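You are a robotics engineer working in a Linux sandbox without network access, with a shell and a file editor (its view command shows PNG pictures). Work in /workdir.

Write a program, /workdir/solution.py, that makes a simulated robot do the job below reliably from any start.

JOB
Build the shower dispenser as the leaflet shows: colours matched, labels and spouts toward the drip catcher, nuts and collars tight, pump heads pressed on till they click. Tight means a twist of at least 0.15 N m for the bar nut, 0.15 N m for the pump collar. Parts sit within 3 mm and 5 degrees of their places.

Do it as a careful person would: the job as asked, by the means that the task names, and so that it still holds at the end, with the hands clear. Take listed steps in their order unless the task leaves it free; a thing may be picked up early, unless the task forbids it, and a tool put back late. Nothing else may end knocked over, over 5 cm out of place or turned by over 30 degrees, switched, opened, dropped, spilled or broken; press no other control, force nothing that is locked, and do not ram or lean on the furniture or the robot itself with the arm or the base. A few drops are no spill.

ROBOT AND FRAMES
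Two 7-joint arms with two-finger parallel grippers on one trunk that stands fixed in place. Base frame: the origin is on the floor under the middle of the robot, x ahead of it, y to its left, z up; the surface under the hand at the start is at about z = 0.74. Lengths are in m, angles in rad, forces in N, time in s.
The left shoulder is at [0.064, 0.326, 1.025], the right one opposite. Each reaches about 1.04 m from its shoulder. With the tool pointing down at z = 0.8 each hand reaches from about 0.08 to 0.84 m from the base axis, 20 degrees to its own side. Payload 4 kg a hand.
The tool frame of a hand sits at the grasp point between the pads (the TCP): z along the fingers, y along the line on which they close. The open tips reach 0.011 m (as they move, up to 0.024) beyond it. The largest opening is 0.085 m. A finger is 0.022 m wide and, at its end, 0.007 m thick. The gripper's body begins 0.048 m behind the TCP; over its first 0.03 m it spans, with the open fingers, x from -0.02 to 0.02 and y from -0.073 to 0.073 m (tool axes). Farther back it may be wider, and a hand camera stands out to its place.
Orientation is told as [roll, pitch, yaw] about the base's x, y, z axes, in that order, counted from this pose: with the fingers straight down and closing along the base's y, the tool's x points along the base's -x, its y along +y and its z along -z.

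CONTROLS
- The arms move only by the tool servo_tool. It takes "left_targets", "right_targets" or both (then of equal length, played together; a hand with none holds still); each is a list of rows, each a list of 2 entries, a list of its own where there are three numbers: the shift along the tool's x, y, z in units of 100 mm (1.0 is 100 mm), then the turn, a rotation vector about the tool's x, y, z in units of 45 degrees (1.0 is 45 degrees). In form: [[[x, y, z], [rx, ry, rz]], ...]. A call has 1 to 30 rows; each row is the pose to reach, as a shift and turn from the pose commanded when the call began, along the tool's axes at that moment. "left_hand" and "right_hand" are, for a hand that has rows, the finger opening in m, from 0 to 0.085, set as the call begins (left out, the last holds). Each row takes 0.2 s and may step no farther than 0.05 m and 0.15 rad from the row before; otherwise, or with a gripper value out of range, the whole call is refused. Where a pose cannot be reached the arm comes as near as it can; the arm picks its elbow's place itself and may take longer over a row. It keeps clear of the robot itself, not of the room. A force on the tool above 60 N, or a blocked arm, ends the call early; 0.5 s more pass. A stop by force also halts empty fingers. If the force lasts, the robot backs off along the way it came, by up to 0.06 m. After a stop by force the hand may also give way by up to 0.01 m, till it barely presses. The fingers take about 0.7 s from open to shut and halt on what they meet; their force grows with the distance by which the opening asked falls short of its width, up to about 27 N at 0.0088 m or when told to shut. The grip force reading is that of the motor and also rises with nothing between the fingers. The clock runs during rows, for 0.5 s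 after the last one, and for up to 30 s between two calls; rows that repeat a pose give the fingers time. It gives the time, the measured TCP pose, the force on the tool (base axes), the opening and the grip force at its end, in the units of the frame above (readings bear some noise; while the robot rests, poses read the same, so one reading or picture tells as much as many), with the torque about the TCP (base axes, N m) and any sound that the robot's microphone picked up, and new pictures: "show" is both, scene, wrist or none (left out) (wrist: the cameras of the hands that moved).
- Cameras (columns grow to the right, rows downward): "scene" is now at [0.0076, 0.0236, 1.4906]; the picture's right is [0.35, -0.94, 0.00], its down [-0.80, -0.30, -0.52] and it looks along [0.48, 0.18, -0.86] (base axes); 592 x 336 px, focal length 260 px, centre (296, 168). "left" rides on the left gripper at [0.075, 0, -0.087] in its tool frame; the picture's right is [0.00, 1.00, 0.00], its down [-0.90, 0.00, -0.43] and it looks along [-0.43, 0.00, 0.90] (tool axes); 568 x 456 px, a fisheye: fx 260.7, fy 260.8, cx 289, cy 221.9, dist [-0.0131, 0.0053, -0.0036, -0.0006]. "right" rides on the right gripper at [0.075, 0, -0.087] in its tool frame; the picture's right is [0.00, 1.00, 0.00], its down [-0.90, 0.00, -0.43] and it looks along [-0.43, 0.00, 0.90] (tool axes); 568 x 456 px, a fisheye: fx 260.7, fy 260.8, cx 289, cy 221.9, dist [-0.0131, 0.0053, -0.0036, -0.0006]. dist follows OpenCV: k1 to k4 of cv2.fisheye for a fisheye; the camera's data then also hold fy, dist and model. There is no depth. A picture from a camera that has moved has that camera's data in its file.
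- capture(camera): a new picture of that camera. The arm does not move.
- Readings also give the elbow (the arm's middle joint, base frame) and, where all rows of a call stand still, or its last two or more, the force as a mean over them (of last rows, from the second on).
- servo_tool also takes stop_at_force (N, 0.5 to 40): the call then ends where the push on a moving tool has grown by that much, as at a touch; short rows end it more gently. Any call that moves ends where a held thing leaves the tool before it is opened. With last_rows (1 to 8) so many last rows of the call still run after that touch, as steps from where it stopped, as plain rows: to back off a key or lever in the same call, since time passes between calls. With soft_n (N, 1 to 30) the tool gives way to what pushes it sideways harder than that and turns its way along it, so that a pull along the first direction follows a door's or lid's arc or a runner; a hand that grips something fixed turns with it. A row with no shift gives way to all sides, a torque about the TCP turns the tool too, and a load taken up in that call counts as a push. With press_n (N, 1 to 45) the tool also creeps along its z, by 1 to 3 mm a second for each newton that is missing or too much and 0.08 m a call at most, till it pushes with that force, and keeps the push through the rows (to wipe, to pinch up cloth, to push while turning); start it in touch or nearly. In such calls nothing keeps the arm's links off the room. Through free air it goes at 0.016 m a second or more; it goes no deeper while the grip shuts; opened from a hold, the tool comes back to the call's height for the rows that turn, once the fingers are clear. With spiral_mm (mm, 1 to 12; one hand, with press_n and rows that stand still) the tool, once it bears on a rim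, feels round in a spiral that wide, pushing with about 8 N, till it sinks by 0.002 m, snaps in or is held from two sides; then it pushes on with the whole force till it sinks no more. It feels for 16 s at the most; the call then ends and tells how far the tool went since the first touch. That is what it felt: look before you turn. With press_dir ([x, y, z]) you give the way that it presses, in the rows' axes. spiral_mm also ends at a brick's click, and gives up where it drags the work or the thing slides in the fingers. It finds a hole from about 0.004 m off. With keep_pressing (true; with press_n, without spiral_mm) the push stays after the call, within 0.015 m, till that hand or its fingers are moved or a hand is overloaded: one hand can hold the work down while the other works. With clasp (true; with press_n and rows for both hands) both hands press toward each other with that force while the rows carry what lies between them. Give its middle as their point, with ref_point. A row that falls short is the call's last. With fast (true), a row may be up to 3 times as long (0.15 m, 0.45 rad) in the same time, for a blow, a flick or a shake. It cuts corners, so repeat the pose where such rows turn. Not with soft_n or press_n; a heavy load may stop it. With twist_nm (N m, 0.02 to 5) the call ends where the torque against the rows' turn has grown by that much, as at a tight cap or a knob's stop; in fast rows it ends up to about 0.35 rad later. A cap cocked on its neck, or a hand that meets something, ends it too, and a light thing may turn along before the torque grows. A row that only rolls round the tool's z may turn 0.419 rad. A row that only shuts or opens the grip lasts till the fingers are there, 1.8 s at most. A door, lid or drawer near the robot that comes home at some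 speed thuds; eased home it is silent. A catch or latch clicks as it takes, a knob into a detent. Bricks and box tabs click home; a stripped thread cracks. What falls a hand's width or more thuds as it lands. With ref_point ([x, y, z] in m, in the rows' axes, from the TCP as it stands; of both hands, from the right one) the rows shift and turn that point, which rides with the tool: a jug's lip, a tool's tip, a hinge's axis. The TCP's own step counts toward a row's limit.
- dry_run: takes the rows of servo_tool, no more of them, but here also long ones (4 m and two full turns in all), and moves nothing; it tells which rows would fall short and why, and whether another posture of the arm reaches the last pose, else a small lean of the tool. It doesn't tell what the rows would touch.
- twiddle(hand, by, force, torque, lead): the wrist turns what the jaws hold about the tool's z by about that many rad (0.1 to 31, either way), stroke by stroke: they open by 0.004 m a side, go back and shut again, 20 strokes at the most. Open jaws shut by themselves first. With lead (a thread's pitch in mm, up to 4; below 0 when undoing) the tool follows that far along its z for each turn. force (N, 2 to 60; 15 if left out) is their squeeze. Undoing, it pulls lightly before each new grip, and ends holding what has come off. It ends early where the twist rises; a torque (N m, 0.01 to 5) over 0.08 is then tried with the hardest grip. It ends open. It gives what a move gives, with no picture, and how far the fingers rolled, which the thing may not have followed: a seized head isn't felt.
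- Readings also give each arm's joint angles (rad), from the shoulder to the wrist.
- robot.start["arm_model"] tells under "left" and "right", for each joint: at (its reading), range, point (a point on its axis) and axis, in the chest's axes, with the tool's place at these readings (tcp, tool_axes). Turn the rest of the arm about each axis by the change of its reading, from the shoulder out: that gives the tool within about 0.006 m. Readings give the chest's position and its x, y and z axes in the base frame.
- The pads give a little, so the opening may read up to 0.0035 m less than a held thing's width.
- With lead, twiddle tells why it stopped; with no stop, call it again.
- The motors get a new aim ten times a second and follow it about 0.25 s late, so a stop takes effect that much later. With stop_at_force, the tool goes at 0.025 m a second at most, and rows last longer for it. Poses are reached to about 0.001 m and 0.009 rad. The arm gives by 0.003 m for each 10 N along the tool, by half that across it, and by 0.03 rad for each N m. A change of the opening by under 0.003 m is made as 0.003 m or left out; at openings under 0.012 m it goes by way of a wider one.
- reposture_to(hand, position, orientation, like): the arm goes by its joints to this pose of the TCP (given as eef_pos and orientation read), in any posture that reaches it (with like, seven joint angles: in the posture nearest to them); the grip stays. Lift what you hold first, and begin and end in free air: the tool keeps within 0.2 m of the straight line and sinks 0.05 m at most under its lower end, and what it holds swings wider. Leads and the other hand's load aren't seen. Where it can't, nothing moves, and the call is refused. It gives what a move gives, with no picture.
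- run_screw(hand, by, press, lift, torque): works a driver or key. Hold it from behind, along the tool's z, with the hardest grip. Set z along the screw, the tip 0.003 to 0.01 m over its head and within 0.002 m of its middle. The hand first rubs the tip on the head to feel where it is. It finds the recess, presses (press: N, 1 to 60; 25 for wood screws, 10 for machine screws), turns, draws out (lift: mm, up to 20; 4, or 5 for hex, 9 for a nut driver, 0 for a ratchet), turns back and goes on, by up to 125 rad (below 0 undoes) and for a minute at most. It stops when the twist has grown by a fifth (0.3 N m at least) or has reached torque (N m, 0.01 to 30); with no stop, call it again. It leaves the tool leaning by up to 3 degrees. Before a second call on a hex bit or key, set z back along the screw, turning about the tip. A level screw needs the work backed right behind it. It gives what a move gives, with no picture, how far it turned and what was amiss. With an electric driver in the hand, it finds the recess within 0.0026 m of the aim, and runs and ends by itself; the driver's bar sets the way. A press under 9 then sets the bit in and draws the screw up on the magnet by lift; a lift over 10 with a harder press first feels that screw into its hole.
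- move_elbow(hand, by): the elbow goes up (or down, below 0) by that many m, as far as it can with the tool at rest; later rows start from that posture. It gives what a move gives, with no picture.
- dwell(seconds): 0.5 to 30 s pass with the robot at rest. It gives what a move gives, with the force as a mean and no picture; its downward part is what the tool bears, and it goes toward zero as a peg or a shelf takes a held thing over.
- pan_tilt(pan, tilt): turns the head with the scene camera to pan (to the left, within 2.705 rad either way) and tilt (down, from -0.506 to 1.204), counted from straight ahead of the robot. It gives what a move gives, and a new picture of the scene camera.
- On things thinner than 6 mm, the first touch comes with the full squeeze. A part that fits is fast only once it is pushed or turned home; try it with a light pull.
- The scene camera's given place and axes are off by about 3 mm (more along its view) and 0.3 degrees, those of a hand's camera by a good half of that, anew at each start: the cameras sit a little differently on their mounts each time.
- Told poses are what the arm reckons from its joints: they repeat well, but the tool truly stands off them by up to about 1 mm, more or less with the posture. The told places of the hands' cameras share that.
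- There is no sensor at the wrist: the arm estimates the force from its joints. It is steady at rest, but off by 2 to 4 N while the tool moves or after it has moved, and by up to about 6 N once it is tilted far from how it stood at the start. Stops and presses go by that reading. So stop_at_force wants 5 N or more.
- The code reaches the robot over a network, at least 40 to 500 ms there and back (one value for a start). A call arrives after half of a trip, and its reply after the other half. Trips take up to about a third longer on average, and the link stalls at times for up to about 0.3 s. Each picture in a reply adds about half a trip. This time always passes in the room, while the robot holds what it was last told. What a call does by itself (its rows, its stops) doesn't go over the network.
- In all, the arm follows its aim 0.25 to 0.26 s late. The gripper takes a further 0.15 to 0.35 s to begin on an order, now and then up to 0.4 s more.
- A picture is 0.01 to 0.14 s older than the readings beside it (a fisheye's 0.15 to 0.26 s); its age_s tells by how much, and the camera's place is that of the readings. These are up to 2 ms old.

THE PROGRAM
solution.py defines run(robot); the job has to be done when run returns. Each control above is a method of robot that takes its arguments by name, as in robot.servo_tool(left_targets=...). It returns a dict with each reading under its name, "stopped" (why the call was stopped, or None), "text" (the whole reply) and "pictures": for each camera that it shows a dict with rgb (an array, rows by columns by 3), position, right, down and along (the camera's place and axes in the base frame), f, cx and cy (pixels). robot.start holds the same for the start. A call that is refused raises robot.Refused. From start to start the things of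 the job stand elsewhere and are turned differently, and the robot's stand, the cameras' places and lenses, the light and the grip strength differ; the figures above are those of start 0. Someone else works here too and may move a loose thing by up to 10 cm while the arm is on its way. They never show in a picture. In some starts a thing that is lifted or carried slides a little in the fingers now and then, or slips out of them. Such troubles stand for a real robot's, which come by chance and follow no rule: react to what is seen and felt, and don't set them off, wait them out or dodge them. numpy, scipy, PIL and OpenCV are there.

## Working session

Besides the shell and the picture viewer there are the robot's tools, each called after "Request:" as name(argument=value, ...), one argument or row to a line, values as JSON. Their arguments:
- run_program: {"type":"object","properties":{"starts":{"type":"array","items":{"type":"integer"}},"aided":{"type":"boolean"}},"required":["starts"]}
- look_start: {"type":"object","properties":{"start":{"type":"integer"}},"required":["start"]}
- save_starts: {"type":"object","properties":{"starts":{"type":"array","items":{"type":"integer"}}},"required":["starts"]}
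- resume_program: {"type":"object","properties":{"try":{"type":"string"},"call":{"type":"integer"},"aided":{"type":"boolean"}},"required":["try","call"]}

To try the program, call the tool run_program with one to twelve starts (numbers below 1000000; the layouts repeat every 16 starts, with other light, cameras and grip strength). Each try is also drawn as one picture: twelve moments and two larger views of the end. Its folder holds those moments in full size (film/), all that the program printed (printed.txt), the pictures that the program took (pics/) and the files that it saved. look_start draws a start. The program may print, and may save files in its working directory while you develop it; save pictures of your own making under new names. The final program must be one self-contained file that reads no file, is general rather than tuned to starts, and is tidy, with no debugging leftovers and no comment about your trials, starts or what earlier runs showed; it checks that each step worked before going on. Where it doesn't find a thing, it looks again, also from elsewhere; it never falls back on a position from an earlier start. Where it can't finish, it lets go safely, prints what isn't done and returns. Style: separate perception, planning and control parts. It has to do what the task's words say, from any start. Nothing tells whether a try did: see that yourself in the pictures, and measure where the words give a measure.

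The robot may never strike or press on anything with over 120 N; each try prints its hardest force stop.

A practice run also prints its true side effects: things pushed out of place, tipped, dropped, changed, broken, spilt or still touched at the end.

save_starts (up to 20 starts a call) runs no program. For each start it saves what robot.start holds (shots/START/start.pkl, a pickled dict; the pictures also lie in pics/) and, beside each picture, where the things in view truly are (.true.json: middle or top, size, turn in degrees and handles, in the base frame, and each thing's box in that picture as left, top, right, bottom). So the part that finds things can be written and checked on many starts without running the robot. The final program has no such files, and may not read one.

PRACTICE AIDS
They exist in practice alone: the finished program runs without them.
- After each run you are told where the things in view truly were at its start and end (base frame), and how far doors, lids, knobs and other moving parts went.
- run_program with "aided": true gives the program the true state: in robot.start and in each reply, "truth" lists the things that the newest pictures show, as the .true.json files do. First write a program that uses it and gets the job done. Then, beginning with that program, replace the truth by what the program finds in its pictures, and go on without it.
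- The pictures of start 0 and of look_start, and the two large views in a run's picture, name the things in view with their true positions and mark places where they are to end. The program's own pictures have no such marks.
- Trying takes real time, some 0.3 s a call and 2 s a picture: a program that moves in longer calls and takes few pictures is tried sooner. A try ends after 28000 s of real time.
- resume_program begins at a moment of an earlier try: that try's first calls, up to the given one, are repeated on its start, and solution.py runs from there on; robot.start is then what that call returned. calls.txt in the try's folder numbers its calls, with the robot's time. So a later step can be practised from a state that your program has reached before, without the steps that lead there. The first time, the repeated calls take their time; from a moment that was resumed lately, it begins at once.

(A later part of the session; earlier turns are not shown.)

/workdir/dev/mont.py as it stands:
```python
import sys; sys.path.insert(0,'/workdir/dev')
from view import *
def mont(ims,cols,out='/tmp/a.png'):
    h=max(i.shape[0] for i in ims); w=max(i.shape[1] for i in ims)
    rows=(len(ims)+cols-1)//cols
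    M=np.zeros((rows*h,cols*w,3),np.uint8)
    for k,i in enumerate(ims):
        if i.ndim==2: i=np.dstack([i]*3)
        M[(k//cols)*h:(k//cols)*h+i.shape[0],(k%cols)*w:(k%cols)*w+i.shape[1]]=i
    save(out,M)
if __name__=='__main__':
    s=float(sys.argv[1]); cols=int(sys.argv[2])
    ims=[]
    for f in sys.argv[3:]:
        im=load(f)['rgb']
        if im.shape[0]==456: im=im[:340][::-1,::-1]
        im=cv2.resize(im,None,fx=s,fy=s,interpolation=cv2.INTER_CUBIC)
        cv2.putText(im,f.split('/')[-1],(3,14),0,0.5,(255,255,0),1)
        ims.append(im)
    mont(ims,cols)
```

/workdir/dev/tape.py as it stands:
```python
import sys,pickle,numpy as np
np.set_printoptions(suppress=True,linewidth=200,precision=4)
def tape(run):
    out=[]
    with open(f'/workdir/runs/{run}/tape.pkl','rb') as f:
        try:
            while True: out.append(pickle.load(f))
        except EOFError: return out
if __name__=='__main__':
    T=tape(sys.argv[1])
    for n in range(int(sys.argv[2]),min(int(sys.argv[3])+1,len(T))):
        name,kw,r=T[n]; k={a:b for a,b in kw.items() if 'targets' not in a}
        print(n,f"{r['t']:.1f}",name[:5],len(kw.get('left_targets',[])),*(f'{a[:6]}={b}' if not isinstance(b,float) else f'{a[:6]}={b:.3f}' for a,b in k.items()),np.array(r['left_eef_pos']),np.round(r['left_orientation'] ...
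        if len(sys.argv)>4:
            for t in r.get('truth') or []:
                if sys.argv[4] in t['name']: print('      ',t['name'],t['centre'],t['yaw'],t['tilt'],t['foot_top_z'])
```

```bash
cd /workdir && cat src/e_control* && sed -n 1,270p src/f_job*
```

```text
# =============================================================================
# Control
# =============================================================================

TOUCHED, LOST_HOLD = "force on the tool changed", "left the tool"     # in the robot's replies
FELL_SHORT = "the arm fell short"


class Setback(Exception):
    """Something didn't go as planned, and the step has to be tried afresh."""


class OutOfReach(Setback):
    """The arm doesn't get to a pose."""


class Impasse(Setback):
    """A setback that another try wouldn't get round."""


class Arm:
    """Moves one hand through absolute poses by way of the relative servo rows."""

    STEP, SWING = 0.04, 0.135                           # most per row
    SCATTER = np.diag([0.0005] * 3 + [0.004] * 3) ** 2  # of reached about commanded poses
    DRIFT = np.diag([0.00012] * 3 + [0.0003] * 3) ** 2

    def __init__(self, robot, side):
        self.robot, self.side = robot, side
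        self.shoulder = np.add(robot.start["chest position"],
                               at_height(robot.start["arm_model"][side]["point"][0], 0))
        self.clicks = 0
        self.read(robot.start)
        self.resume()

    def read(self, reply, yaw_near=None):
        """Takes in a reply. The whole turns of the yaw follow from the wrist joint."""
        self.reply = reply
        self.clicks += any(sound in str(reply.get("heard")) for sound in ("snap", "click"))
        self.joints = reply[f"{self.side}_joint angles"]
        self.width = reply[f"{self.side}_grip_width"]
        self.force = np.array(reply[f"{self.side}_ft_force"])
        position = np.array(reply[f"{self.side}_eef_pos"])
        roll, pitch, yaw = reply[f"{self.side}_orientation"]
        if yaw_near is None:
            yaw_near = bearing(position - self.shoulder) + np.pi - self.joints[6]
        self.hand = Hand(position, yaw_near + wrap(yaw - yaw_near), pitch, roll)

    def resume(self):
        """After a call that steers by itself, rows count from where the hand is."""
        self.commanded, self.doubt = self.hand, self.SCATTER.copy()

    def move(self, goal=None, opening=None, step=STEP, hold=0, **options):
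        """Goes straight to the goal. Returns why it was stopped, or None."""
        goal = self.commanded if goal is None else goal
        while True:
            start = np.r_[self.commanded.position, self.commanded[1:]]
            change = np.r_[goal.position, goal[1:]] - start
            count = int(np.ceil(max(np.linalg.norm(change[:3]) / step,
                                    np.abs(change[3:]).sum() / self.SWING, 1e-9)))
            last = count + hold <= 30
            shares = np.minimum(np.arange(1, (count + hold if last else 20) + 1) / count, 1)
            path = [Hand(p[:3], *p[3:]) for p in start + shares[:, None] * change]
            asked = {key: value for key, value in options.items() if last or key != "show"}
            if opening is not None:
                asked[f"{self.side}_hand"], opening = float(opening), None
            stopped = self.follow(path, asked)
            if stopped or last:
                return stopped

    def follow(self, path, options):
        before, to_tool = self.commanded, inverse(self.commanded.pose)
        rows = [[list(step[:3, 3] / 0.1), list(turn_of(step[:3, :3]) / (np.pi / 4))]
                for step in (to_tool @ hand.pose for hand in path)]
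        reply = self.robot.servo_tool(**{f"{self.side}_targets": rows}, **options)
        goal, stopped = path[-1], reply["stopped"]
        self.read(reply, None if stopped and self.side == "left" else goal.yaw)
        travel, miss = goal.position - before.position, self.hand.position - goal.position
        if stopped and TOUCHED in stopped and travel.any():
            line = travel / np.linalg.norm(travel)
            self.commanded = goal.at(goal.position + line * (miss @ line))
        elif stopped or "press_n" in options:
            self.resume()
        elif np.linalg.norm(miss) > 0.012:
            self.resume()
            return FELL_SHORT
        else:
            self.commanded = goal
            if np.linalg.norm(travel) > 0.008 and "stop_at_force" not in options:
                self.reckon(travel)
        return stopped

    def reckon(self, travel):
        """A Kalman step on the commanded pose, which the robot doesn't tell."""
        lever = np.eye(6)
        lever[:3, 3:] = np.cross(np.eye(3), travel).T
        doubt = lever @ self.doubt @ lever.T + self.DRIFT
        gain = doubt @ np.linalg.inv(doubt + self.SCATTER)
        told, seen = self.commanded.pose, self.hand.pose
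        error = np.r_[seen[:3, 3] - told[:3, 3], turn_of(seen[:3, :3] @ told[:3, :3].T)]
        self.commanded = hand_of(nudged(told, gain @ error), self.commanded.yaw)
        self.doubt = doubt - gain @ doubt

    def lower(self, goal, force, step=0.004):
        """Feels its way down to a goal. Returns how far above it the hand ends.
        A stop that comes with headway is tried again, as the force reading drifts."""
        for _ in range(8):
            before = self.hand.position[2]
            stopped = self.move(goal, step=step, stop_at_force=force)
            if TOUCHED not in (stopped or "") or before - self.hand.position[2] < 0.001:
                break
        return self.hand.position[2] - goal.position[2]

    def feel_round(self, force, width_mm):
        """Presses down and spirals till the load sinks."""
        down = self.commanded.pose[:3, :3].T @ -UP
        self.move(hold=1, press_n=force, spiral_mm=width_mm, press_dir=list(down))

    def press_till_click(self, goal, depths):
        """Pushes by aiming ever deeper under a goal; the arm's give sets the force."""
        before = self.clicks
        for depth in depths:
            if self.clicks == before:
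                self.move(goal.raised(-depth), step=0.001, hold=1)

    def screw(self, by, lead, torque):
        """Turns what is between the jaws, by up to an angle. Returns the angle rolled,
        and whether the twist rose to the torque."""
        rolled, stopped = 0.0, ""
        for _ in range(8):
            turn = np.copysign(min(abs(by) - rolled, 31), by)
            self.read(self.robot.twiddle(hand=self.side, by=turn, force=15, torque=torque, lead=lead * 1000))
            rolled += abs(self.reply.get("fingers rolled", 0.0))
            stopped = self.reply["stopped"] or ""
            if rolled > abs(by) - 1 or "rose to the torque" in stopped or "off" in stopped.split():
                break
        self.resume()
        return rolled, "rose to the torque" in stopped

    def tangled(self):
        return self.joints[1] < 0 or max(abs(self.joints[0]), abs(self.joints[2])) > 1.7

    def unwind(self):
        """Brings the arm into the posture that Reach reckons with."""
        self.read(self.robot.reposture_to(
            hand=self.side, position=[0.45, 0.3, 1.1], orientation=[0, 0, 0],
            like=[-0.2, 0.3, -0.4, 1.4, 0.15, 1.45, 2.8]))
        self.resume()


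class Carrier:
    """Moves the left hand, and what it holds, among the known things."""

    TOUCH = 6.0     # the lightest touch that the arm feels reliably

    def __init__(self, arm, scene):
        self.arm, self.scene, self.load = arm, scene, None

    def bulk(self):
        return bulk(self.arm.width, self.load)

    def move(self, goal=None, **options):
        stopped = self.arm.move(goal, **options)
        self.check_load()
        if stopped:
            raise (OutOfReach if stopped == FELL_SHORT else Setback)(stopped)

    def lower(self, goal, **options):
        """Feels its way to a goal; returns how far above it the hand was held up."""
        left = self.arm.lower(goal, self.TOUCH, **options)
        self.check_load()
        return left

    def check_load(self):
        if self.load and (self.arm.width < 0.004 or LOST_HOLD in (self.arm.reply["stopped"] or "")):
            load, self.load = self.load, None
            load.thing.pose = upright(at_height(self.arm.hand.position, TRAY))
            load.thing.fallen = load.thing.strayed = True
            raise Setback(f"the {load.thing.kind.name} slipped out of the fingers")

    def travel(self, goal, **options):
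        """Goes up, over and down to a goal."""
        if goal is None:
            raise OutOfReach("the place is out of reach")
        here = self.arm.commanded
        points = np.vstack([self.bulk(), bulk(options.get("opening", self.arm.width))])
        cruise = self.scene.planner().relief.cruise_height(points, here, goal)
        if here.position[2] < cruise - 0.003:
            self.move(here.at_height(cruise))
        if goal.position[2] >= cruise - 0.003:
            return self.move(goal, **options)
        self.move(goal.at_height(cruise), opening=options.pop("opening", None))
        if self.lower(goal) > 0.002:
            raise Setback("something is in the hand's way")
        if options:
            self.move(**options)

    def rise(self):
        self.move(self.arm.commanded.at_height(max(self.arm.hand.position[2], 1.05)))

    def untangle(self):
        """Puts the arm right if it has swung over into another posture."""
        if self.arm.tangled():
            self.rise()
            self.arm.unwind()

    def take(self, grasp):
        """Comes down round a thing from just over it, and grips it."""
        load, hand = grasp.load, hand_of(grasp.pose, self.arm.commanded.yaw)
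        thing, rough = load.thing, load.thing.fallen or load.makeshift
        self.move(hand.at_height(self.arm.commanded.position[2]))
        if self.lower(hand) > (0.004 if rough else 0.002):
            raise Setback(f"the fingers were held up beside the {thing.kind.name}")
        self.move(opening=0.0, hold=4)
        if abs(self.arm.width - load.span) > (0.3 * load.span if rough else 0.003):
            self.move(opening=grasp.opening, hold=4)
            raise Setback(f"the fingers missed the {thing.kind.name}")
        in_tool = between_pads(load.in_tool, inverse(self.arm.hand.pose) @ thing.pose)
        home = None if rough or thing.kind is HEADS else thing.pose     # not back on a peg
        self.load, thing.pose = load._replace(in_tool=in_tool, home=home), None

    def insert(self, goal):
        """Lowers the load onto a seat, feeling round where it is held up."""
        kind, floor = self.load.thing.kind, goal.position[2] - 0.002
        if self.lower(goal.at_height(floor), step=0.0025) - 0.002 > kind.caught:
            self.arm.feel_round(8, 2.5)
            self.check_load()
            if self.lower(self.arm.commanded.at_height(floor), step=0.0025) - 0.002 > kind.caught:
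                raise Setback(f"the {kind.name} doesn't go onto its seat")

    def let_go(self, pose):
        """Opens the fingers; the load is expected to settle at the pose."""
        load, self.load = self.load, None
        load.thing.pose = pose
        self.move(opening=min(max(load.span, self.arm.width) + LEAVING, WIDEST), hold=4)

    def put_down(self, pose):
        hand = self.scene.reach.hand(pose @ inverse(self.load.in_tool))
        self.travel(hand.raised(0.025))
        self.lower(hand.raised(-0.008))
        self.let_go(pose)

    def set_aside(self):
        """Puts the load down in the open, as near upright as its grip allows."""
        thing = self.load.thing
        cost, pose = self.scene.planner().landing(self.load, self.scene.places())
        if np.isinf(cost):
            raise Setback(f"there is no room to set the {thing.kind.name} down")
        thing.fallen = True
        self.put_down(pose)

    def put_back(self):
        """Puts the load down, so that it can be taken afresh."""
        if self.load.home is None:
            self.set_aside()
        else:
            self.put_down(self.load.home)


# =============================================================================
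# Looking: which pictures to take, and what they mean for the scene
# =============================================================================

class Scout:
    """Takes pictures and keeps the scene up to date."""

    def __init__(self, carrier):
        self.carrier, self.arm, self.scene = carrier, carrier.arm, carrier.scene
        self.reach, self.stand = self.scene.reach, self.scene.stand
        self.mount = np.zeros(6)

    def look(self, hand, near=False, **options):
        """The view from a pose; a near one is reached in a straight line."""
        (self.carrier.move if near else self.carrier.travel)(hand, hold=2, show="wrist", **options)
        pose, load = self.arm.hand.pose, self.carrier.load
        held = load and (load.thing.shape, pose @ load.in_tool)
        return View(self.arm.reply["pictures"]["left"], self.mount, pose, self.arm.width, held)

    def take_stock(self, views, low, high, things):
        """Confirms the things where they were, or else finds them in the area."""
        for thing in things:
            found = thing.pose is not None and sighted(views, thing, thing.pose, 0.005)
            thing.pose = settled(views, thing, found.pose) if found and found.score > FOUND else None
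        plan = Plan(views, low, high)
        for thing in things:
            if thing.pose is None:
                found = discover(plan, thing, self.scene.known())
                thing.pose = settled(views, thing, found.pose) if found else None

    def survey(self, things):
        """Looks over the whole table for those of the things that aren't found, and
        again from elsewhere if need be. Returns the last views."""
        views = []
        for shift in ((0, 0), (0, 0.10), (0.05, -0.06)):
            missing = [thing for thing in things if thing.pose is None]
            if missing:
                views = [self.look(hand) for hand in survey_hands(shift) if self.reach.allows(hand)]
                self.take_stock(views, *TABLE_AREA, missing)
        for thing in things:
            if thing.pose is None:
                raise Impasse(f"the {thing.kind.name} isn't to be seen")
        return views

    def views_over(self, places, floor):
        """Views with the camera over those of the places that the arm gets to, the TCP
        no lower than the floor."""
        planner, points, views = self.scene.planner(), self.carrier.bulk(), []
        for place in places:
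            with suppress(OutOfReach):
                views.append(self.look(planner.overlook(place, points, floor)))
        return views

    def find_again(self, thing):
        """Looks for a thing round its last place, upright or fallen, then everywhere."""
        last = thing.pose
        if last is not None and not thing.fallen:
            centre, span = thing.position, 0.13 + thing.shape.radius
            views = self.views_over(places_round(self.reach, centre, 0.07), 0.99)
            self.take_stock(views, centre - span, centre + span, [thing])
        elif thing.fallen and not thing.strayed and self.examine(thing):
            return
        if last is not None and thing.kind.rescue and (thing.fallen or thing.pose is None):
            thing.pose, centre = last, carry(last, thing.shape.middle)[:2]
            for area in (np.clip([centre - 0.19, centre + 0.19], *TABLE_AREA), LOOSE_AREA):
                if self.find_fallen(thing, *area) and self.examine(thing):
                    return
            thing.pose, thing.fallen = None, False
        self.survey([thing])

    def search(self, thing, views, low, high, floors):
        for view in views:
            view.ignore(self.scene.planner(but=thing).things)
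        found = discover_fallen(views, thing, low, high, floors)
        if found:
            thing.pose = found.pose
        return found

    def find_fallen(self, thing, low, high):
        """Searches an area for a part that may lie any way up; a small one may also lie
        on the bar. Returns whether something like it was found."""
        size = thing.kind.rescue.solid.radius
        floors = [TRAY + 0.003, TABLE + 0.117] if size < 0.04 else [TRAY + 0.003]
        views = self.views_over(places_over(low, high), 0.99)
        return bool(self.search(thing, views, low - size / 2, high + size / 2, floors))

    def examine(self, thing):
        """Looks closely at how a fallen part lies. Returns whether it is there."""
        size, middle = thing.kind.rescue.solid.radius, thing.middle
        foot = carry(thing.pose, thing.shape.hull)[:, 2].min()
        places = [middle, *places_round(self.reach, middle, 0.045 + 0.3 * size)]
        views = self.views_over(places, middle[2] + 0.04 + size)
        found = self.search(thing, views, middle - 0.03 - size, middle + 0.03 + size, [foot])
        if found:
            level = standing(views, thing, found)
            thing.pose, thing.fallen = (found.pose, True) if level is None else (level, False)
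            thing.strayed = False
        return bool(found)

    def find_trays(self, views):
        """Finds the trays under the bar and the rack. The leaflet stands behind them."""
        bar = next(thing for thing in self.scene.loose if thing.kind is BARS)
        for tray, content in zip(self.scene.trays, (bar, self.scene.rack)):
            found = discover(Plan(views, content.position - 0.3, content.position + 0.3), tray, [])
            tray.pose = found and settled(views, tray, found.pose)
        self.reach.back = 0.03 + max(carry(thing.pose, thing.shape.hull)[:, 0].max()
                                     for thing in self.scene.planner().things)

    def calibrate(self):
        """Measures the camera's mount on the stand's dots. Returns their colours."""
        high, low = calibration_hands(self.reach, self.stand.pose)
        views = [self.look(hand) for hand in high]
        found = None
        if views and sighted(views[-1:], self.stand, self.stand.pose, 0.008):
            self.carrier.travel(low[0])
            views += [self.look(hand, near=True) for hand in low]
            found = calibrate(views, self.stand.pose)
        if not found:
            self.find_again(self.stand)
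            raise Setback("the stand's dots aren't clear")
        self.mount, self.stand.pose = found
        colours = [colour_at(views, self.stand.pose @ frame((x, 0, 0)), 0.010, 0.012) for x in POCKETS]
        if set(colours) != set(COLOURS):
            raise Setback("the colours of the stand's dots aren't clear")
        return colours

    def find_everything(self):
        """Finds the stand, calibrates on it, and then finds the parts. Returns the
        colours of the stand's dots."""
        views = self.survey([self.stand])
        colours = persist(self.calibrate)
        for view in views:
            view.remount(self.mount)
        parts = [self.scene.rack, *self.scene.loose]
        self.take_stock(views, *TABLE_AREA, parts)
        self.survey(parts)
        self.find_trays(views)
        self.scene.unpack_rack()
        return colours

    def spot(self, thing):
        """Brings a loose thing's pose up to date, wherever it now is. Returns a fresh
        view of it from above, unless it lies fallen."""
        for _ in range(3):
            if thing.pose is not None and not thing.fallen:
                aside = 0.04 * heading(self.reach.middle_yaw(thing.position) + TURN / 4)
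                point = thing.position + aside * (thing.kind is CORES)
                opening = thing.kind.span + TAKING
                view = self.look(self.scene.planner().overlook(point, bulk(opening)), opening=opening)
                found = sighted([view], thing, thing.pose, 0.006)
                if found:
                    thing.pose = frame(at_height(found.pose[:3, 3], thing.position[2]), found.pose[:3, :3])
                    return view
            self.find_again(thing)
            if thing.fallen:
                return None
        raise Setback(f"the {thing.kind.name} can't be made out")

    def find_label(self, flask):
```

```bash
cd /workdir && sed -n 270,530p src/f_job* && cat dev/build dev/hooks.py dev/extra.py dev/extra_inject.py dev/lib.py
```

```text
    def find_label(self, flask):
        """Turns the flask's frame so that the label is its front."""
        faces = [flask.pose @ upright((0, 0, 0), k * TURN / 4) for k in range(4)]
        for pose in sorted(faces, key=lambda pose: -pose[:3, 1] @ (flask.position - self.arm.shoulder)):
            hand = self.scene.planner().overlook(carry(pose, (0, -0.11, 0)), self.carrier.bulk(),
                                                 yaw=yaw_of(pose) + TURN / 4)
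            if hand and has_label(self.look(hand), pose):
                flask.pose = pose
                return
        raise Setback("no label shows on the flask")

    def close_in(self, grasp, first_view):
        """Brings the open fingers just over a thing and refines its pose from there."""
        thing = grasp.load.thing
        hand = peek(self.reach.hand(grasp.pose), thing)
        views = [first_view, self.look(hand, opening=grasp.opening)]
        found = sighted(views[1:], thing, thing.pose, 0.003) and sighted(views, thing, thing.pose, 0.003)
        if found:
            thing.pose = settled(views, thing, found.pose)
        elif not grasp.blind and thing.kind is not CORES:   # a shaded core melts into its rack
            raise Setback(f"the {thing.kind.name} isn't where it was")

    def look_at_seat(self, step, hover):
        """Two views of a seat, the second from the pose that hover() gives; the
        stand's pose is brought up to date. Returns the views."""
        for _ in range(3):
            aside = 0.06 * hover().pose[:3, 1] * (step.kind is BARS)
            point = self.scene.start(step)[:3, 3] + aside
            views = [self.look(self.scene.planner().vantage(hover(), point, self.carrier.bulk()))]
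            if self.follow_stand(views):
                views.append(self.look(hover()))
                if self.follow_stand(views[1:]) and self.follow_stand(views):
                    return views
            self.find_again(self.stand)
        raise Setback("the stand can't be made out")

    def follow_stand(self, views):
        """Refines the stand's pose; it counts as pushed only where that fits clearly better."""
        firm, pushed = (fit(views, self.stand.shape, self.stand.pose, sliding(STAND, reach))
                        for reach in (0.0005, 0.006))
        found = pushed if pushed.score > firm.score + 0.05 else firm
        if found.score > FOUND:
            self.stand.pose = found.pose
        return found.score > FOUND

    def true_start(self, step, views):
        """Where the step's part is to be set, centred on what guides it there."""
        start, edges = self.scene.start(step), self.stand.shape.edges
        if step.kind.guide is None:
            return start
        near = np.hypot(edges[:, 0] - step.seat[0], edges[:, 1] - step.seat[1]) < 0.0175
        guide = self.stand.shape.showing(edges[near & (edges[:, 2] > step.kind.guide)])
        found = fit(views, guide, self.stand.pose, sliding(guide, 0.002)[:2])
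        return found.pose @ inverse(self.stand.pose) @ start if found.score > SEEN else start

    def check_grip(self, view):
        """Measures how the load lies in the fingers. A catcher shows too little of that."""
        load = self.carrier.load
        if load.thing.kind is not CATCHERS:
            found = grip_seen(view, load.thing.kind, view.hand_pose @ load.in_tool)
            if found.score > SEEN:
                self.carrier.load = load._replace(in_tool=inverse(view.hand_pose) @ found.pose)

    def inspect(self, thing):
        """Measures a part that the hand has just left on the stand. Returns whether
        it was seen there."""
        here, planner, points = self.arm.commanded, self.scene.planner(), self.carrier.bulk()
        above = here.at_height(planner.relief.cruise_height(points, here, here) + 0.01)
        views = [self.look(above, near=True)]
        aside = -0.06 * self.stand.pose[:3, 1] * thing.kind.long
        for turn in (0, TURN / 4, -TURN / 4):
            hand = planner.overlook(thing.position + aside, points, yaw=here.yaw + turn)
            views += [self.look(hand)] if hand else []
            self.follow_stand(views[-2:])
            found = seated(views[-2:], thing.kind, thing.pose)
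            thing.fallen = thing.strayed = not found
            if found:
                thing.pose = found.pose
                return True
        return False


# =============================================================================
# The job
# =============================================================================

def persist(action, *arguments, tries=5):
    for left in reversed(range(tries)):
        try:
            return action(*arguments)
        except Setback as setback:
            if not left or isinstance(setback, Impasse):
                raise
            print(f"Trying again: {setback}.")


class Builder:
    """Carries out the leaflet's steps."""

    TIGHTENING = 0.22   # N m

    def __init__(self, robot):
        self.robot, self.arm = robot, Arm(robot, "left")
        self.scene = Scene(Reach(self.arm.shoulder))
        self.carrier = Carrier(self.arm, self.scene)
        self.scout = Scout(self.carrier)
        self.steps = leaflet(COLOURS)
        self.begin_step()

    def begin_step(self):
        self.part = None    # the part that has been taken for the step
        self.on_seat = False
        self.shunned = []   # the grasps that have failed
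        self.fumbles = 0    # how often it hasn't gone onto its seat with this grip
        self.clicks = self.arm.clicks

    def build(self):
        right = Arm(self.robot, "right")
        right.move(right.hand.at_height(max(right.hand.position[2], 1.15)))
        right.move(right.hand.at((0.25, -0.58, 1.15)))
        self.carrier.untangle()
        self.steps = leaflet(self.scout.find_everything())
        while self.steps:
            persist(self.install, self.steps[0], tries=14)
            self.scene.fitted(self.part, self.steps.pop(0))
            self.begin_step()

    def install(self, step):
        """Takes a step on from wherever it stands."""
        load = self.carrier.load
        if load and (self.fumbles >= 2 or load.thing is not self.part):
            self.carrier.put_back()
        if not (self.on_seat or self.carrier.load):
            part = self.part or self.choose(step)
            self.pick(part, self.scene.start(step))
            self.begin_step()
            self.part = part
        if not self.on_seat:
            self.place(step)
        if step.kind.lead:
            self.screw(step)
        elif step.kind.drive:
            self.press(step)

    def choose(self, step):
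        """Of the parts that would do for a step, the one that is easiest to take."""
        def cost(thing):
            return np.inf if thing.pose is None else self.grasp(thing, self.scene.start(step)).cost

        options = [thing for thing in self.scene.loose
                   if thing.kind is step.kind and thing.colour == step.colour]
        return min(options, key=cost) if len(options) > 1 else options[0]

    def grasp(self, thing, seat=None):
        return self.scene.planner(but=thing).grasp(thing, seat, self.scene.places(but=thing), self.shunned)

    def pick(self, thing, seat=None):
        """Takes a thing up for a seat, or for setting it aside."""
        self.carrier.untangle()
        view = self.scout.spot(thing)
        if thing.kind is FLASKS and seat is not None and not thing.fallen:
            self.scout.find_label(thing)
        grasp = self.grasp(thing, seat)
        if not grasp.load:
            if seat is not None:
                self.make_room(thing)
            raise Setback(f"there was no room to grasp the {thing.kind.name}")
        self.shunned.append(grasp.pose)
        if thing.fallen or grasp.load.makeshift:
            self.carrier.travel(self.scene.reach.hand(grasp.pose).raised(0.03), opening=grasp.opening)
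        else:
            self.scout.close_in(grasp, view)
        self.carrier.take(grasp)

    def make_room(self, thing):
        """Sets aside the nearest neighbour of a thing that can be taken."""
        gaps = {other: self.scene.gap(thing.middle, other)
                for other in self.scene.known(but=thing) if other in self.scene.loose}
        for other in sorted(gaps, key=gaps.get):
            if gaps[other] < 0.09 and self.grasp(other).load:
                self.pick(other)
                return self.carrier.set_aside()

    def place(self, step):
        """Sets the load on its seat, lets go, and checks how it sits."""
        kind, carrier, scene = step.kind, self.carrier, self.scene
        self.fumbles += 1
        cost, pose = scene.planner().seating(carrier.load, scene.start(step))
        if np.isinf(cost):
            carrier.set_aside()
            raise Setback(f"the {kind.name} was set down for a better grip")
        way_round = inverse(scene.start(step)) @ pose

        def hand_for(start):
            return scene.reach.hand(start @ way_round @ inverse(carrier.load.in_tool))

        def hover():
            return hand_for(scene.start(step)).raised(kind.entry - kind.drive + 0.025)

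        views = self.scout.look_at_seat(step, hover)
        self.scout.check_grip(views[-1])
        start = self.scout.true_start(step, views)
        goal = hand_for(start)
        carrier.move(goal.raised(kind.entry - kind.drive + 0.005))
        carrier.insert(goal)
        carrier.let_go(start)
        if not (self.scout.inspect(self.part) and scene.sits(self.part, step, kind.drive)):
            raise Setback(f"the {kind.name} doesn't sit right")
        self.on_seat = True

    def screw(self, step):
        """Runs a nut or collar down its thread till it is tight."""
        kind, part = step.kind, self.part
        centre = at_height(part.position, self.scene.start(step)[2, 3])
        hand = Hand(centre + grip(kind, 0, 0)[:3, 3], self.scene.reach.middle_yaw(centre))
        self.carrier.travel(hand, opening=kind.span + TAKING)
        thread = TURN * kind.drive / kind.lead
        rolled, tight = self.arm.screw(thread + 5 * TURN, kind.lead, self.TIGHTENING)
        part.pose = frame(centre - UP * kind.drive)
        seen = self.scout.inspect(part)
        if not tight or (rolled < 0.8 * thread and not (seen and self.scene.sits(part, step))):
            self.carrier.travel(hand.raised(part.position[2] - centre[2]))
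            self.arm.screw(-rolled - TURN, -kind.lead, self.TIGHTENING)
            self.on_seat, part.pose = False, frame(centre)
            self.carrier.move(opening=kind.span + LEAVING, hold=4)
            raise Setback(f"the {kind.name} doesn't run down tight")

    def press(self, step):
        """Presses a head on with the shut fingertips till it clicks."""
        part, seat = self.part, self.scene.seat(step)
        top = at_height(part.position, seat[2, 3] + part.shape.top)
        home = Hand(top + UP * tip_reach(0), self.scene.reach.middle_yaw(top))
        if self.arm.clicks == self.clicks:
            self.carrier.travel(home.raised(step.kind.drive + 0.006), opening=0.0)
            self.arm.press_till_click(home, (0.0005, 0.003, 0.0055))
        part.pose = frame(at_height(top, seat[2, 3]), part.pose[:3, :3])
        seen = self.scout.inspect(part)
        if self.arm.clicks == self.clicks and not (seen and self.scene.sits(part, step)):
            self.on_seat = False
            raise Setback("the pump head doesn't click")

    def withdraw(self):
        """Puts down what the hand still holds and takes it clear."""
        for action in ([self.carrier.put_back] if self.carrier.load else []) + [self.carrier.rise]:
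            try:
                action()
            except (Setback, self.robot.Refused) as trouble:
                print(f"While withdrawing: {trouble}.")


def run(robot):
    builder = Builder(robot)
    try:
        builder.build()
    except (Setback, robot.Refused) as trouble:
        print(f"Stopped: {trouble}. Not done: {', '.join(map(str, builder.steps))}.")
    builder.withdraw()
#!/bin/bash
# dev/build            -> with harness;  dev/build final -> clean;  dev/build RUN CALL -> harness, resuming
cd /workdir
if [ "$1" = final ]; then cat src/[a-f]_*.py > solution.py; exit; fi
R=None; [ -n "$1" ] && R="('/workdir/runs/$1', $2)"
{ cat src/[a-f]_*.py dev/hooks.py; echo "RESUME = $R"; [ -f dev/extra.py ] && cat dev/extra.py; } > solution.py
python3 -c "import solution" 


# ---------------- development harness (not part of the final program) ----------------
import os, pickle, time, traceback, glob as _glob
np.set_printoptions(suppress=True, linewidth=220, precision=4)
class Tape:
    def __init__(self, robot, old=None, upto=None):
        self.robot, self.log, self.n = robot, [], 0
        self.Refused = robot.Refused if robot else RuntimeError
        self.old, self.upto, self.truth = [], upto, {}
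        if old:
            with open(old + '/tape.pkl', 'rb') as f:
                try:
                    while True: self.old.append(pickle.load(f))
                except EOFError: pass
        self.out = open('tape.pkl', 'wb') if robot else None
        self.start = self.back(0) if old else robot.start
        self.keep('start', {}, self.start)
    def back(self, n):
        r = dict(self.old[n][2]); r['pictures'] = {k: dict(p, rgb=cv2.imdecode(p['png'], 1)) for k, p in (r.get('pictures') or {}).items() if 'png' in p}
        return r
    def keep(self, name, kw, r):
        self.reply = r
        slim = dict(r, pictures={k: {'png': p['png'] if 'png' in p else cv2.imencode('.png', p['rgb'])[1], **{a: b for a, b in p.items() if a != 'rgb'}} for k, p in (r.get('pictures') or {}).items()})
        if self.out: pickle.dump((name, kw, slim), self.out); self.out.flush()
        if r.get('truth') is not None: self.truth = r['truth']
    def __getattr__(self, name):
        def call(**kw):
            self.n += 1
            if self.old and self.n <= (self.upto or 10**9):
                if self.n >= len(self.old): raise SystemExit('tape ends')
                if self.old[self.n][0] != name or sorted(self.old[self.n][1]) != sorted(kw) or (name == 'servo_tool' and 'left_targets' in kw and np.abs(np.subtract(kw['left_targets'][-1], self.old[self.n][1]['left_targets'][-1])).max() > .1):
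                    print('  !! tape differs at', self.n, name, sorted(kw), self.old[self.n][0], sorted(self.old[self.n][1]))
                    if not self.robot: raise SystemExit
                r = self.back(self.n)
            else:
                r = getattr(self.robot, name)(**kw)
            self.keep(name, kw, r)
            if r.get('heard') or (r['stopped'] and 'changed by as much' not in r['stopped']): say('   ~', name, r.get('heard'), r['stopped'])
            if 'spiral_mm' in kw: say('   ~spiral', r.get('the left tool went since the first touch'))
            return r
        return call
_print = print
def print(*a, **k):
    if not TAPE.robot: return _print(*a, **k)
    with open('log.txt', 'a') as f: _print(*a, file=f)
    if not str(a[0]).startswith('[') and not str(a[0]).startswith('Trying'): _print(*a)
def say(*a): print(f"[{TAPE.n} {TAPE.reply['t']:.0f}s]", *a)
def note(tag, **k):
    if TAPE.robot:
        with open('notes.pkl', 'ab') as f: pickle.dump((tag, TAPE.n, k), f)
def mm(v): return np.round(np.asarray(v) * 1000, 1)
def dpose(a, b):
    d = inverse(a) @ b; return f"{mm(d[:3,3])} {np.round(np.degrees(turn_of(d[:3,:3])),1)}"
def spy(owner, name, after):
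    inner = getattr(owner, name) if not isinstance(owner, dict) else owner[name]
    def outer(*a, **k):
        r = inner(*a, **k); after(r, *a, **k); return r
    owner.__setitem__(name, outer) if isinstance(owner, dict) else setattr(owner, name, outer)
def before(owner, name, first):
    inner = getattr(owner, name)
    def outer(*a, **k):
        first(*a, **k); return inner(*a, **k)
    setattr(owner, name, outer)
LAST = {}
spy(globals(), 'fit', lambda r, views, shape, pose, leeway, in_hand=False: LAST.update(fit=r, start=pose, views=views, shape=shape))
spy(globals(), 'grip_seen', lambda r, view, kind, pose: say(f'   in hand {r.score:.2f} seen {r.seen:.2f} foot', mm(view.hand_pose[:3,:3].T @ (r.pose[:3,3] - pose[:3,3])), np.round(np.degrees(view.hand_pose[:3,:3].T @ turn_of(r.pose[:3,:3] @ pose[:3,:3].T)), 1)))
spy(globals(), 'settled', lambda r, views, thing, pose: len(views) == 2 and say(f"   at {r[:3,3]} yaw {np.degrees(yaw_of(r)):.0f} tilt {np.degrees(tilt_of(r)):.0f} free z {pose[2,3]:.4f} score {LAST['fit'].score:.2f}"))
spy(globals(), 'discover', lambda r, plan, t, o: (r is None or TAPE.n > 30) and say('   found', t.kind.name, t.colour or '', r and f'{r.pose[:3,3]} {np.degrees(yaw_of(r.pose)):.0f} {np.degrees(tilt_of(r.pose)):.0f} {r.score:.2f}'))
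spy(globals(), 'sighted', lambda r, views, t, pose, reach: r is None and (reach != 0.003 or pose is t.pose) and say('   not sighted', t.kind.name, f"{LAST['fit'].score:.2f} {LAST['fit'].seen:.2f}"))
spy(globals(), 'seated', lambda r, views, kind, pose: say('   measured', r and f"{dpose(pose, r.pose)} score {r.score:.2f} seen {r.seen:.2f}"))
spy(Scout, 'calibrate', lambda r, b: say('mount', mm(b.mount), 'stand', b.stand.position, np.degrees(yaw_of(b.stand.pose)).round(1)))
before(Builder, 'install', lambda b, step: say('STEP', step, step.seat[0], f'cpu {time.process_time():.0f}'))
before(Carrier, 'take', lambda s, g: (g.blind or g.cost > 3 or g.opening < g.load.span + .01) and say(f'   grasp cost {g.cost:.1f} blind {g.blind} span {g.load.span:.3f} slack {g.opening - g.load.span:.3f} tcp in thing', mm(inverse(g.load.in_tool)[:3,3])))
spy(globals(), 'discover_fallen', lambda r, views, t, low, high, floors: say('   fallen?', len(views), t.kind.name, r and f'{carry(r.pose, t.shape.middle)} tilt {np.degrees(tilt_of(r.pose)):.0f} score {r.score:.2f} seen {r.seen:.2f}', truth_of(t)))
before(Scout, 'search', lambda s, t, views, low, high, floors: note('search', kind=t.kind.name, colour=t.colour, pose=t.pose, low=low, high=high, floors=floors, views=len(views), mount=s.mount, known=[(k.kind.name, k.pose, None if k.shape is k.kind.shape else (list(map(tuple, k.shape.blocks)), k.shape.drawn)) for k in s.scene.planner(but=t).things]))
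spy(Scout, 'examine', lambda r, s, t: (note('searched', ok=r, pose=t.pose, fallen=t.fallen), say('   searched', r, 'fallen', t.fallen, f'cpu {time.process_time():.0f}')))
spy(Carrier, 'put_down', lambda r, c, pose: say(f'   put down at {pose[:3,3]} tilt {np.degrees(tilt_of(pose)):.0f} pitch {c.arm.hand.pitch:.2f} F {c.arm.force} cpu {time.process_time():.0f}'))
def truth_of(t):
    key = {'bar': 'locking', 'pump head': 'head', 'pump core': 'core'}.get(t.kind.name, t.kind.name)
    return [(k['centre'], k.get('tilt')) for k in TAPE.truth if key in k['name'] and (k.get('tilt') or t.pose is None or spacing(k['centre'], t.position) < 0.25)]
spy(Builder, 'pick', lambda r, b, t, step=None: say(f'   picked w {b.arm.width:.4f} yaw-mid {b.arm.hand.yaw - b.scene.reach.middle_yaw(b.arm.hand.position):.2f} pitch {b.arm.hand.pitch:.2f} roll {b.arm.hand.roll:.2f} dev', mm(b.arm.hand.position - b.arm.commanded.position)))
spy(Scout, 'true_start', lambda r, b, step, views: say(f"   seat {r[:3,3]} guide {mm((inverse(b.scene.start(step)) @ r)[:2,3])} score {LAST['fit'].score:.2f} stand yaw {np.degrees(yaw_of(b.stand.pose)):.1f}"))
spy(Carrier, 'insert', lambda r, b, goal: say(f'   inserted dev', mm(b.arm.hand.position - goal.position), 'F', b.arm.force, f'pitch {b.arm.hand.pitch:.2f}'))
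spy(Scene, 'sits', lambda r, s, part, step, *a: say('   sits', r, dpose(s.seat(step), part.pose)))
spy(Arm, 'screw', lambda r, a, *x: say('   screwed', r, a.hand.position))
spy(Arm, 'press_till_click', lambda r, a, g, d: say('   pressed', mm(a.hand.position - g.position), 'F', a.force))
before(Scout, 'check_grip', lambda b, view: note('grip', kind=b.carrier.load.thing.kind.name, in_tool=b.carrier.load.in_tool, mount=b.mount))
_run = run
def run(robot, old=None, upto=None):
    global TAPE
    cv2.setNumThreads(1)
    if robot and RESUME: old, upto = RESUME
    TAPE = Tape(robot, old, upto)
    try: _run(TAPE)
    except Exception as e: print('CRASH', repr(e)[:150], [(f.name, f.lineno) for f in traceback.extract_tb(e.__traceback__) if f.name != 'outer'][-4:])
    say('END', f'cpu {time.process_time():.0f}')
before_seated = seated
def seated(views, kind, pose):
    note('seated', kind=kind.name, pose=pose); return before_seated(views, kind, pose)
STEPS = range(19); DROPPED = (5, 7, 10, 11, 13, 14, 16, 17)
RNG = None; PENDING = [False]; DONE = set()
_travel = Carrier.travel
def travel(self, goal, **options):
    if self.load and PENDING[0] and goal is not None:
        PENDING[0] = False
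        here = self.arm.commanded
        z = max(self.scene.planner().relief.cruise_height(self.bulk(), here, goal), goal.position[2])
        share = RNG.uniform(-0.35, 0.9)
        if share < 0:
            a, b, s = np.r_[here.position, here[1:]], np.r_[here.position[:2], z, here[1:]], 0.6 + 1.6 * share
        else:
            self.move(here.at_height(z))
            a, b, s = np.r_[here.position[:2], z, here[1:]], np.r_[goal.position[:2], z, goal[1:]], share
        p = a + s * (b - a); self.move(Hand(p[:3], *p[3:]))
        q = p + (b - p) * min(1, 0.16 / (np.linalg.norm((b - p)[:3]) + 1e-6)) * (1 if share > 0 else .1)
        say(f'DROP {self.load.thing.kind.name} share {share:.2f} at', p[:3])
        self.arm.move(Hand(q[:3], *q[3:]), opening=min(self.load.span + 0.012, .085))
        self.arm.move(self.arm.commanded.at_height(z)); self.move(opening=0.0, hold=4)
    return _travel(self, goal, **options)
Carrier.travel = travel
def _build(self):
    global RNG
    right = Arm(self.robot, "right")
    right.move(right.hand.at_height(max(right.hand.position[2], 1.15)))
    right.move(right.hand.at((0.25, -0.58, 1.15)))
    self.carrier.untangle()
    steps = leaflet(self.scout.find_everything())
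    RNG = np.random.default_rng(int(self.scene.stand.position[0] * 1e7))
    for k in STEPS:
        step = steps[k]; PENDING[0] = k in DROPPED
        try:
            persist(self.install, step, tries=7)
            self.scene.fitted(self.part, step); say('RESULT ok', step)
        except Setback as e:
            say('RESULT FAILED', step, e)
            if self.carrier.load:
                try: self.carrier.put_back()
                except Setback: self.carrier.load = None
            if self.part in self.scene.loose: self.part.colour = 'given up'
        self.begin_step()
    self.steps = []
Builder.build = _build
RNG = None; PENDING = [False]; DONE = set()
_travel = Carrier.travel
def travel(self, goal, **options):
    if self.load and PENDING[0] and goal is not None:
        PENDING[0] = False
        here = self.arm.commanded
        z = max(self.scene.planner().relief.cruise_height(self.bulk(), here, goal), goal.position[2])
        share = RNG.uniform(-0.35, 0.9)
        if share < 0:
            a, b, s = np.r_[here.position, here[1:]], np.r_[here.position[:2], z, here[1:]], 0.6 + 1.6 * share
        else:
            self.move(here.at_height(z))
            a, b, s = np.r_[here.position[:2], z, here[1:]], np.r_[goal.position[:2], z, goal[1:]], share
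        p = a + s * (b - a); self.move(Hand(p[:3], *p[3:]))
        q = p + (b - p) * min(1, 0.16 / (np.linalg.norm((b - p)[:3]) + 1e-6)) * (1 if share > 0 else .1)
        say(f'DROP {self.load.thing.kind.name} share {share:.2f} at', p[:3])
        self.arm.move(Hand(q[:3], *q[3:]), opening=min(self.load.span + 0.012, .085))
        self.arm.move(self.arm.commanded.at_height(z)); self.move(opening=0.0, hold=4)
    return _travel(self, goal, **options)
Carrier.travel = travel
def _build(self):
    global RNG
    right = Arm(self.robot, "right")
    right.move(right.hand.at_height(max(right.hand.position[2], 1.15)))
    right.move(right.hand.at((0.25, -0.58, 1.15)))
    self.carrier.untangle()
    steps = leaflet(self.scout.find_everything())
    RNG = np.random.default_rng(int(self.scene.stand.position[0] * 1e7))
    for k in STEPS:
        step = steps[k]; PENDING[0] = k in DROPPED
        try:
            persist(self.install, step, tries=7)
            self.scene.fitted(self.part, step); say('RESULT ok', step)
        except Setback as e:
            say('RESULT FAILED', step, e)
            if self.carrier.load:
                try: self.carrier.put_back()
                except Setback: self.carrier.load = None
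            if self.part in self.scene.loose: self.part.colour = 'given up'
        self.begin_step()
    self.steps = []
Builder.build = _build
import sys,pickle,time,glob; sys.path.insert(0,'/workdir/dev')
for _f in sorted(glob.glob('/workdir/src/[a-f]_*.py')): exec(compile(open(_f).read(),_f,'exec'))
np.set_printoptions(suppress=True,linewidth=200,precision=4)
import mont as _m
def data(s,mount=np.zeros(6)):
    d=pickle.load(open(glob.glob(f'/workdir/runs/*_start{s}/data.pkl')[0],'rb')); V={}
    for l in d['log']: V.setdefault(l['tag'],[]).append(View(l['pic'],mount,frame(l['p'],l['axes']),l['w']))
    return V,d['truth']
def draw(view,shape,pose,half=None,scale=4,in_hand=False,text='',gamma=0.7):
    t=Trace(view,shape,pose,in_hand); c=t.pixels.mean(0) if len(t.pixels) else view.project(pose[:3,3])
    half=half or int(np.abs(t.pixels-c).max()+12); 
    M=np.array([[scale,0,-(c[0]-half)*scale],[0,scale,-(c[1]-half)*scale]],float)
    im=cv2.warpAffine((np.clip(view.rgb/255,0,1)**gamma*255).astype(np.uint8),M,(int(2*half*scale),)*2,flags=cv2.INTER_CUBIC)
    for p,w in zip(t.pixels,t.weights/t.edges[:,SHARE]*.002): cv2.circle(im,tuple(((M[:,:2]@p+M[:,2])*16).astype(int)),16,(255,0,0) if w>.9 else (255,255,0) if w>.35 else (255,0,255),-1,cv2.LINE_AA,4)
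    cv2.putText(im,text,(3,14),0,0.5,(255,255,255),3); cv2.putText(im,text,(3,14),0,0.5,(0,0,0),1); return im
def truth_pose(t):
    n=t['name']; y=np.radians(t['yaw']); c=np.array(t['centre'])
    if 'stand' in n: return upright(at_height(c+0.027*heading(y+np.pi/2),TABLE),y)
    if 'head' in n: return upright(at_height(c+0.0195*heading(y+np.pi/2),TRAY),y)
    return upright(at_height(c,t['foot_top_z'][0]),y)
def caldata(s):
    V,T=data(s); st=[truth_pose(t) for t in T if 'stand' in t['name']][0]
    m,p=calibrate(V['cal'],st)
    for vs in V.values():
        for v in vs: v.remount(m)
    return V,T,m,p,st
from tape import tape
def hand_at(r):
    a,b,c=r['left_orientation']; return Hand(np.array(r['left_eef_pos']),c,b,a)
def tview(T,n,mount=np.zeros(6),held=None):
    r=T[n][2]; p=r['pictures']['left']; h=hand_at(r).pose
    return View(dict(p,rgb=cv2.imdecode(p['png'],1)),mount,h,r['left_grip_width'],held and (held[0],h@held[1]))
def mm(v): return np.round(np.asarray(v)*1000,1)
def notes(run):
    out=[]
    with open(f'/workdir/runs/{run}/notes.pkl','rb') as f:
        try:
            while True: out.append(pickle.load(f))
        except EOFError: return out
KINDS={k.name:k for k in (CATCHERS,FLASKS,BARS,NUTS,RINGS,CORES,COLLARS,HEADS)}
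ALL=dict(KINDS, **{k.name:k for k in (STANDS,RACKS,SQUARE_TRAYS,WIDE_TRAYS)})
def scene_at(run,call):
    """the scene and the thing after the search that ended at this call"""
    N=notes(run); i=[j for j,(tag,n,k) in enumerate(N) if tag=='searched' and n==call][0]
    a=[k for tag,n,k in N[:i] if tag=='search'][-1]; b=N[i][2]
    inv=[Thing(ALL[n],None,p,sh and Shape([Block(*x) for x in sh[0]],sh[1],ALL[n].shape.period)) for n,p,sh in a['known']]
    R=Reach(np.array([.06,.33,1.025])); S=Scene(R)
    S.stand=[t for t in inv if t.kind is STANDS][0]; S.rack=[t for t in inv if t.kind is RACKS][0]
    S.trays=[t for t in inv if t.kind in (SQUARE_TRAYS,WIDE_TRAYS)]; S.loose=[t for t in inv if t.kind.rescue]
    R.back=0.03+max(carry(t.pose,t.shape.hull)[:,0].max() for t in inv)
    t=Thing(KINDS[a['kind']],a['colour'],b['pose'],fallen=b['fallen']); S.loose.append(t)
    return S,t,a
def top_view(S,extra=(),scale=900,path='/tmp/a.png'):
    im=np.full((int(.75*scale),int(1.3*scale),3),255,np.uint8); px=lambda p:np.c_[(0.9-p[:,1])*scale,(0.85-p[:,0])*scale].astype(np.int32)
    for t in S.planner().things:
        for b in t.shape.blocks: cv2.polylines(im,[cv2.convexHull(px(carry(t.pose,b.corners())))],True,(0,0,255) if t.fallen else (0,0,0),1)
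    for p in extra:
        for q in px(np.atleast_2d(p)): cv2.circle(im,tuple(map(int,q)),1,(255,0,0),-1)
    cv2.imwrite(path,im); return im
def search_at(run,call,T=None,mask=True):
    """the inputs of the search that ended at this call"""
    T=T or tape(run); a=[k for tag,n,k in notes(run) if tag=='search' and n==call][0]
    known=[Thing(ALL[n],None,p,sh and Shape([Block(*x) for x in sh[0]],sh[1],ALL[n].shape.period)) for n,p,sh in a['known']]
    V=[tview(T,n,a['mount']) for n in [n for n in range(call+1) if T[n][2]['pictures']][-a['views']:]]
    if mask:
        for v in V: v.ignore(known)
    return V,Thing(KINDS[a['kind']],a['colour'],a['pose'],fallen=True),known,a
def ortho(V,low,high,z=TRAY+.005,cell=.001,steep=12):
    x,y=np.meshgrid(np.arange(low[0],high[0],cell),np.arange(low[1],high[1],cell),indexing='ij'); P=np.dstack([x,y,0*x+z])[::-1,::-1]
    tot=np.zeros(P.shape[:2]+(4,))
    for v in V:
        sl=np.hypot(P[...,0]-v.eye[0],P[...,1]-v.eye[1])/(v.eye[2]-z); w=v.sees(P,True)*np.exp(-steep*sl**2)
        tot+=np.dstack([lookup(v.rgb,v.project(P)),0*x+1])*w[...,None]
    return (tot[...,:3]/(tot[...,3:]+1e-12)).astype(np.uint8), lambda p:(int((high[1]-p[1])/cell),int((high[0]-p[0])/cell))
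```

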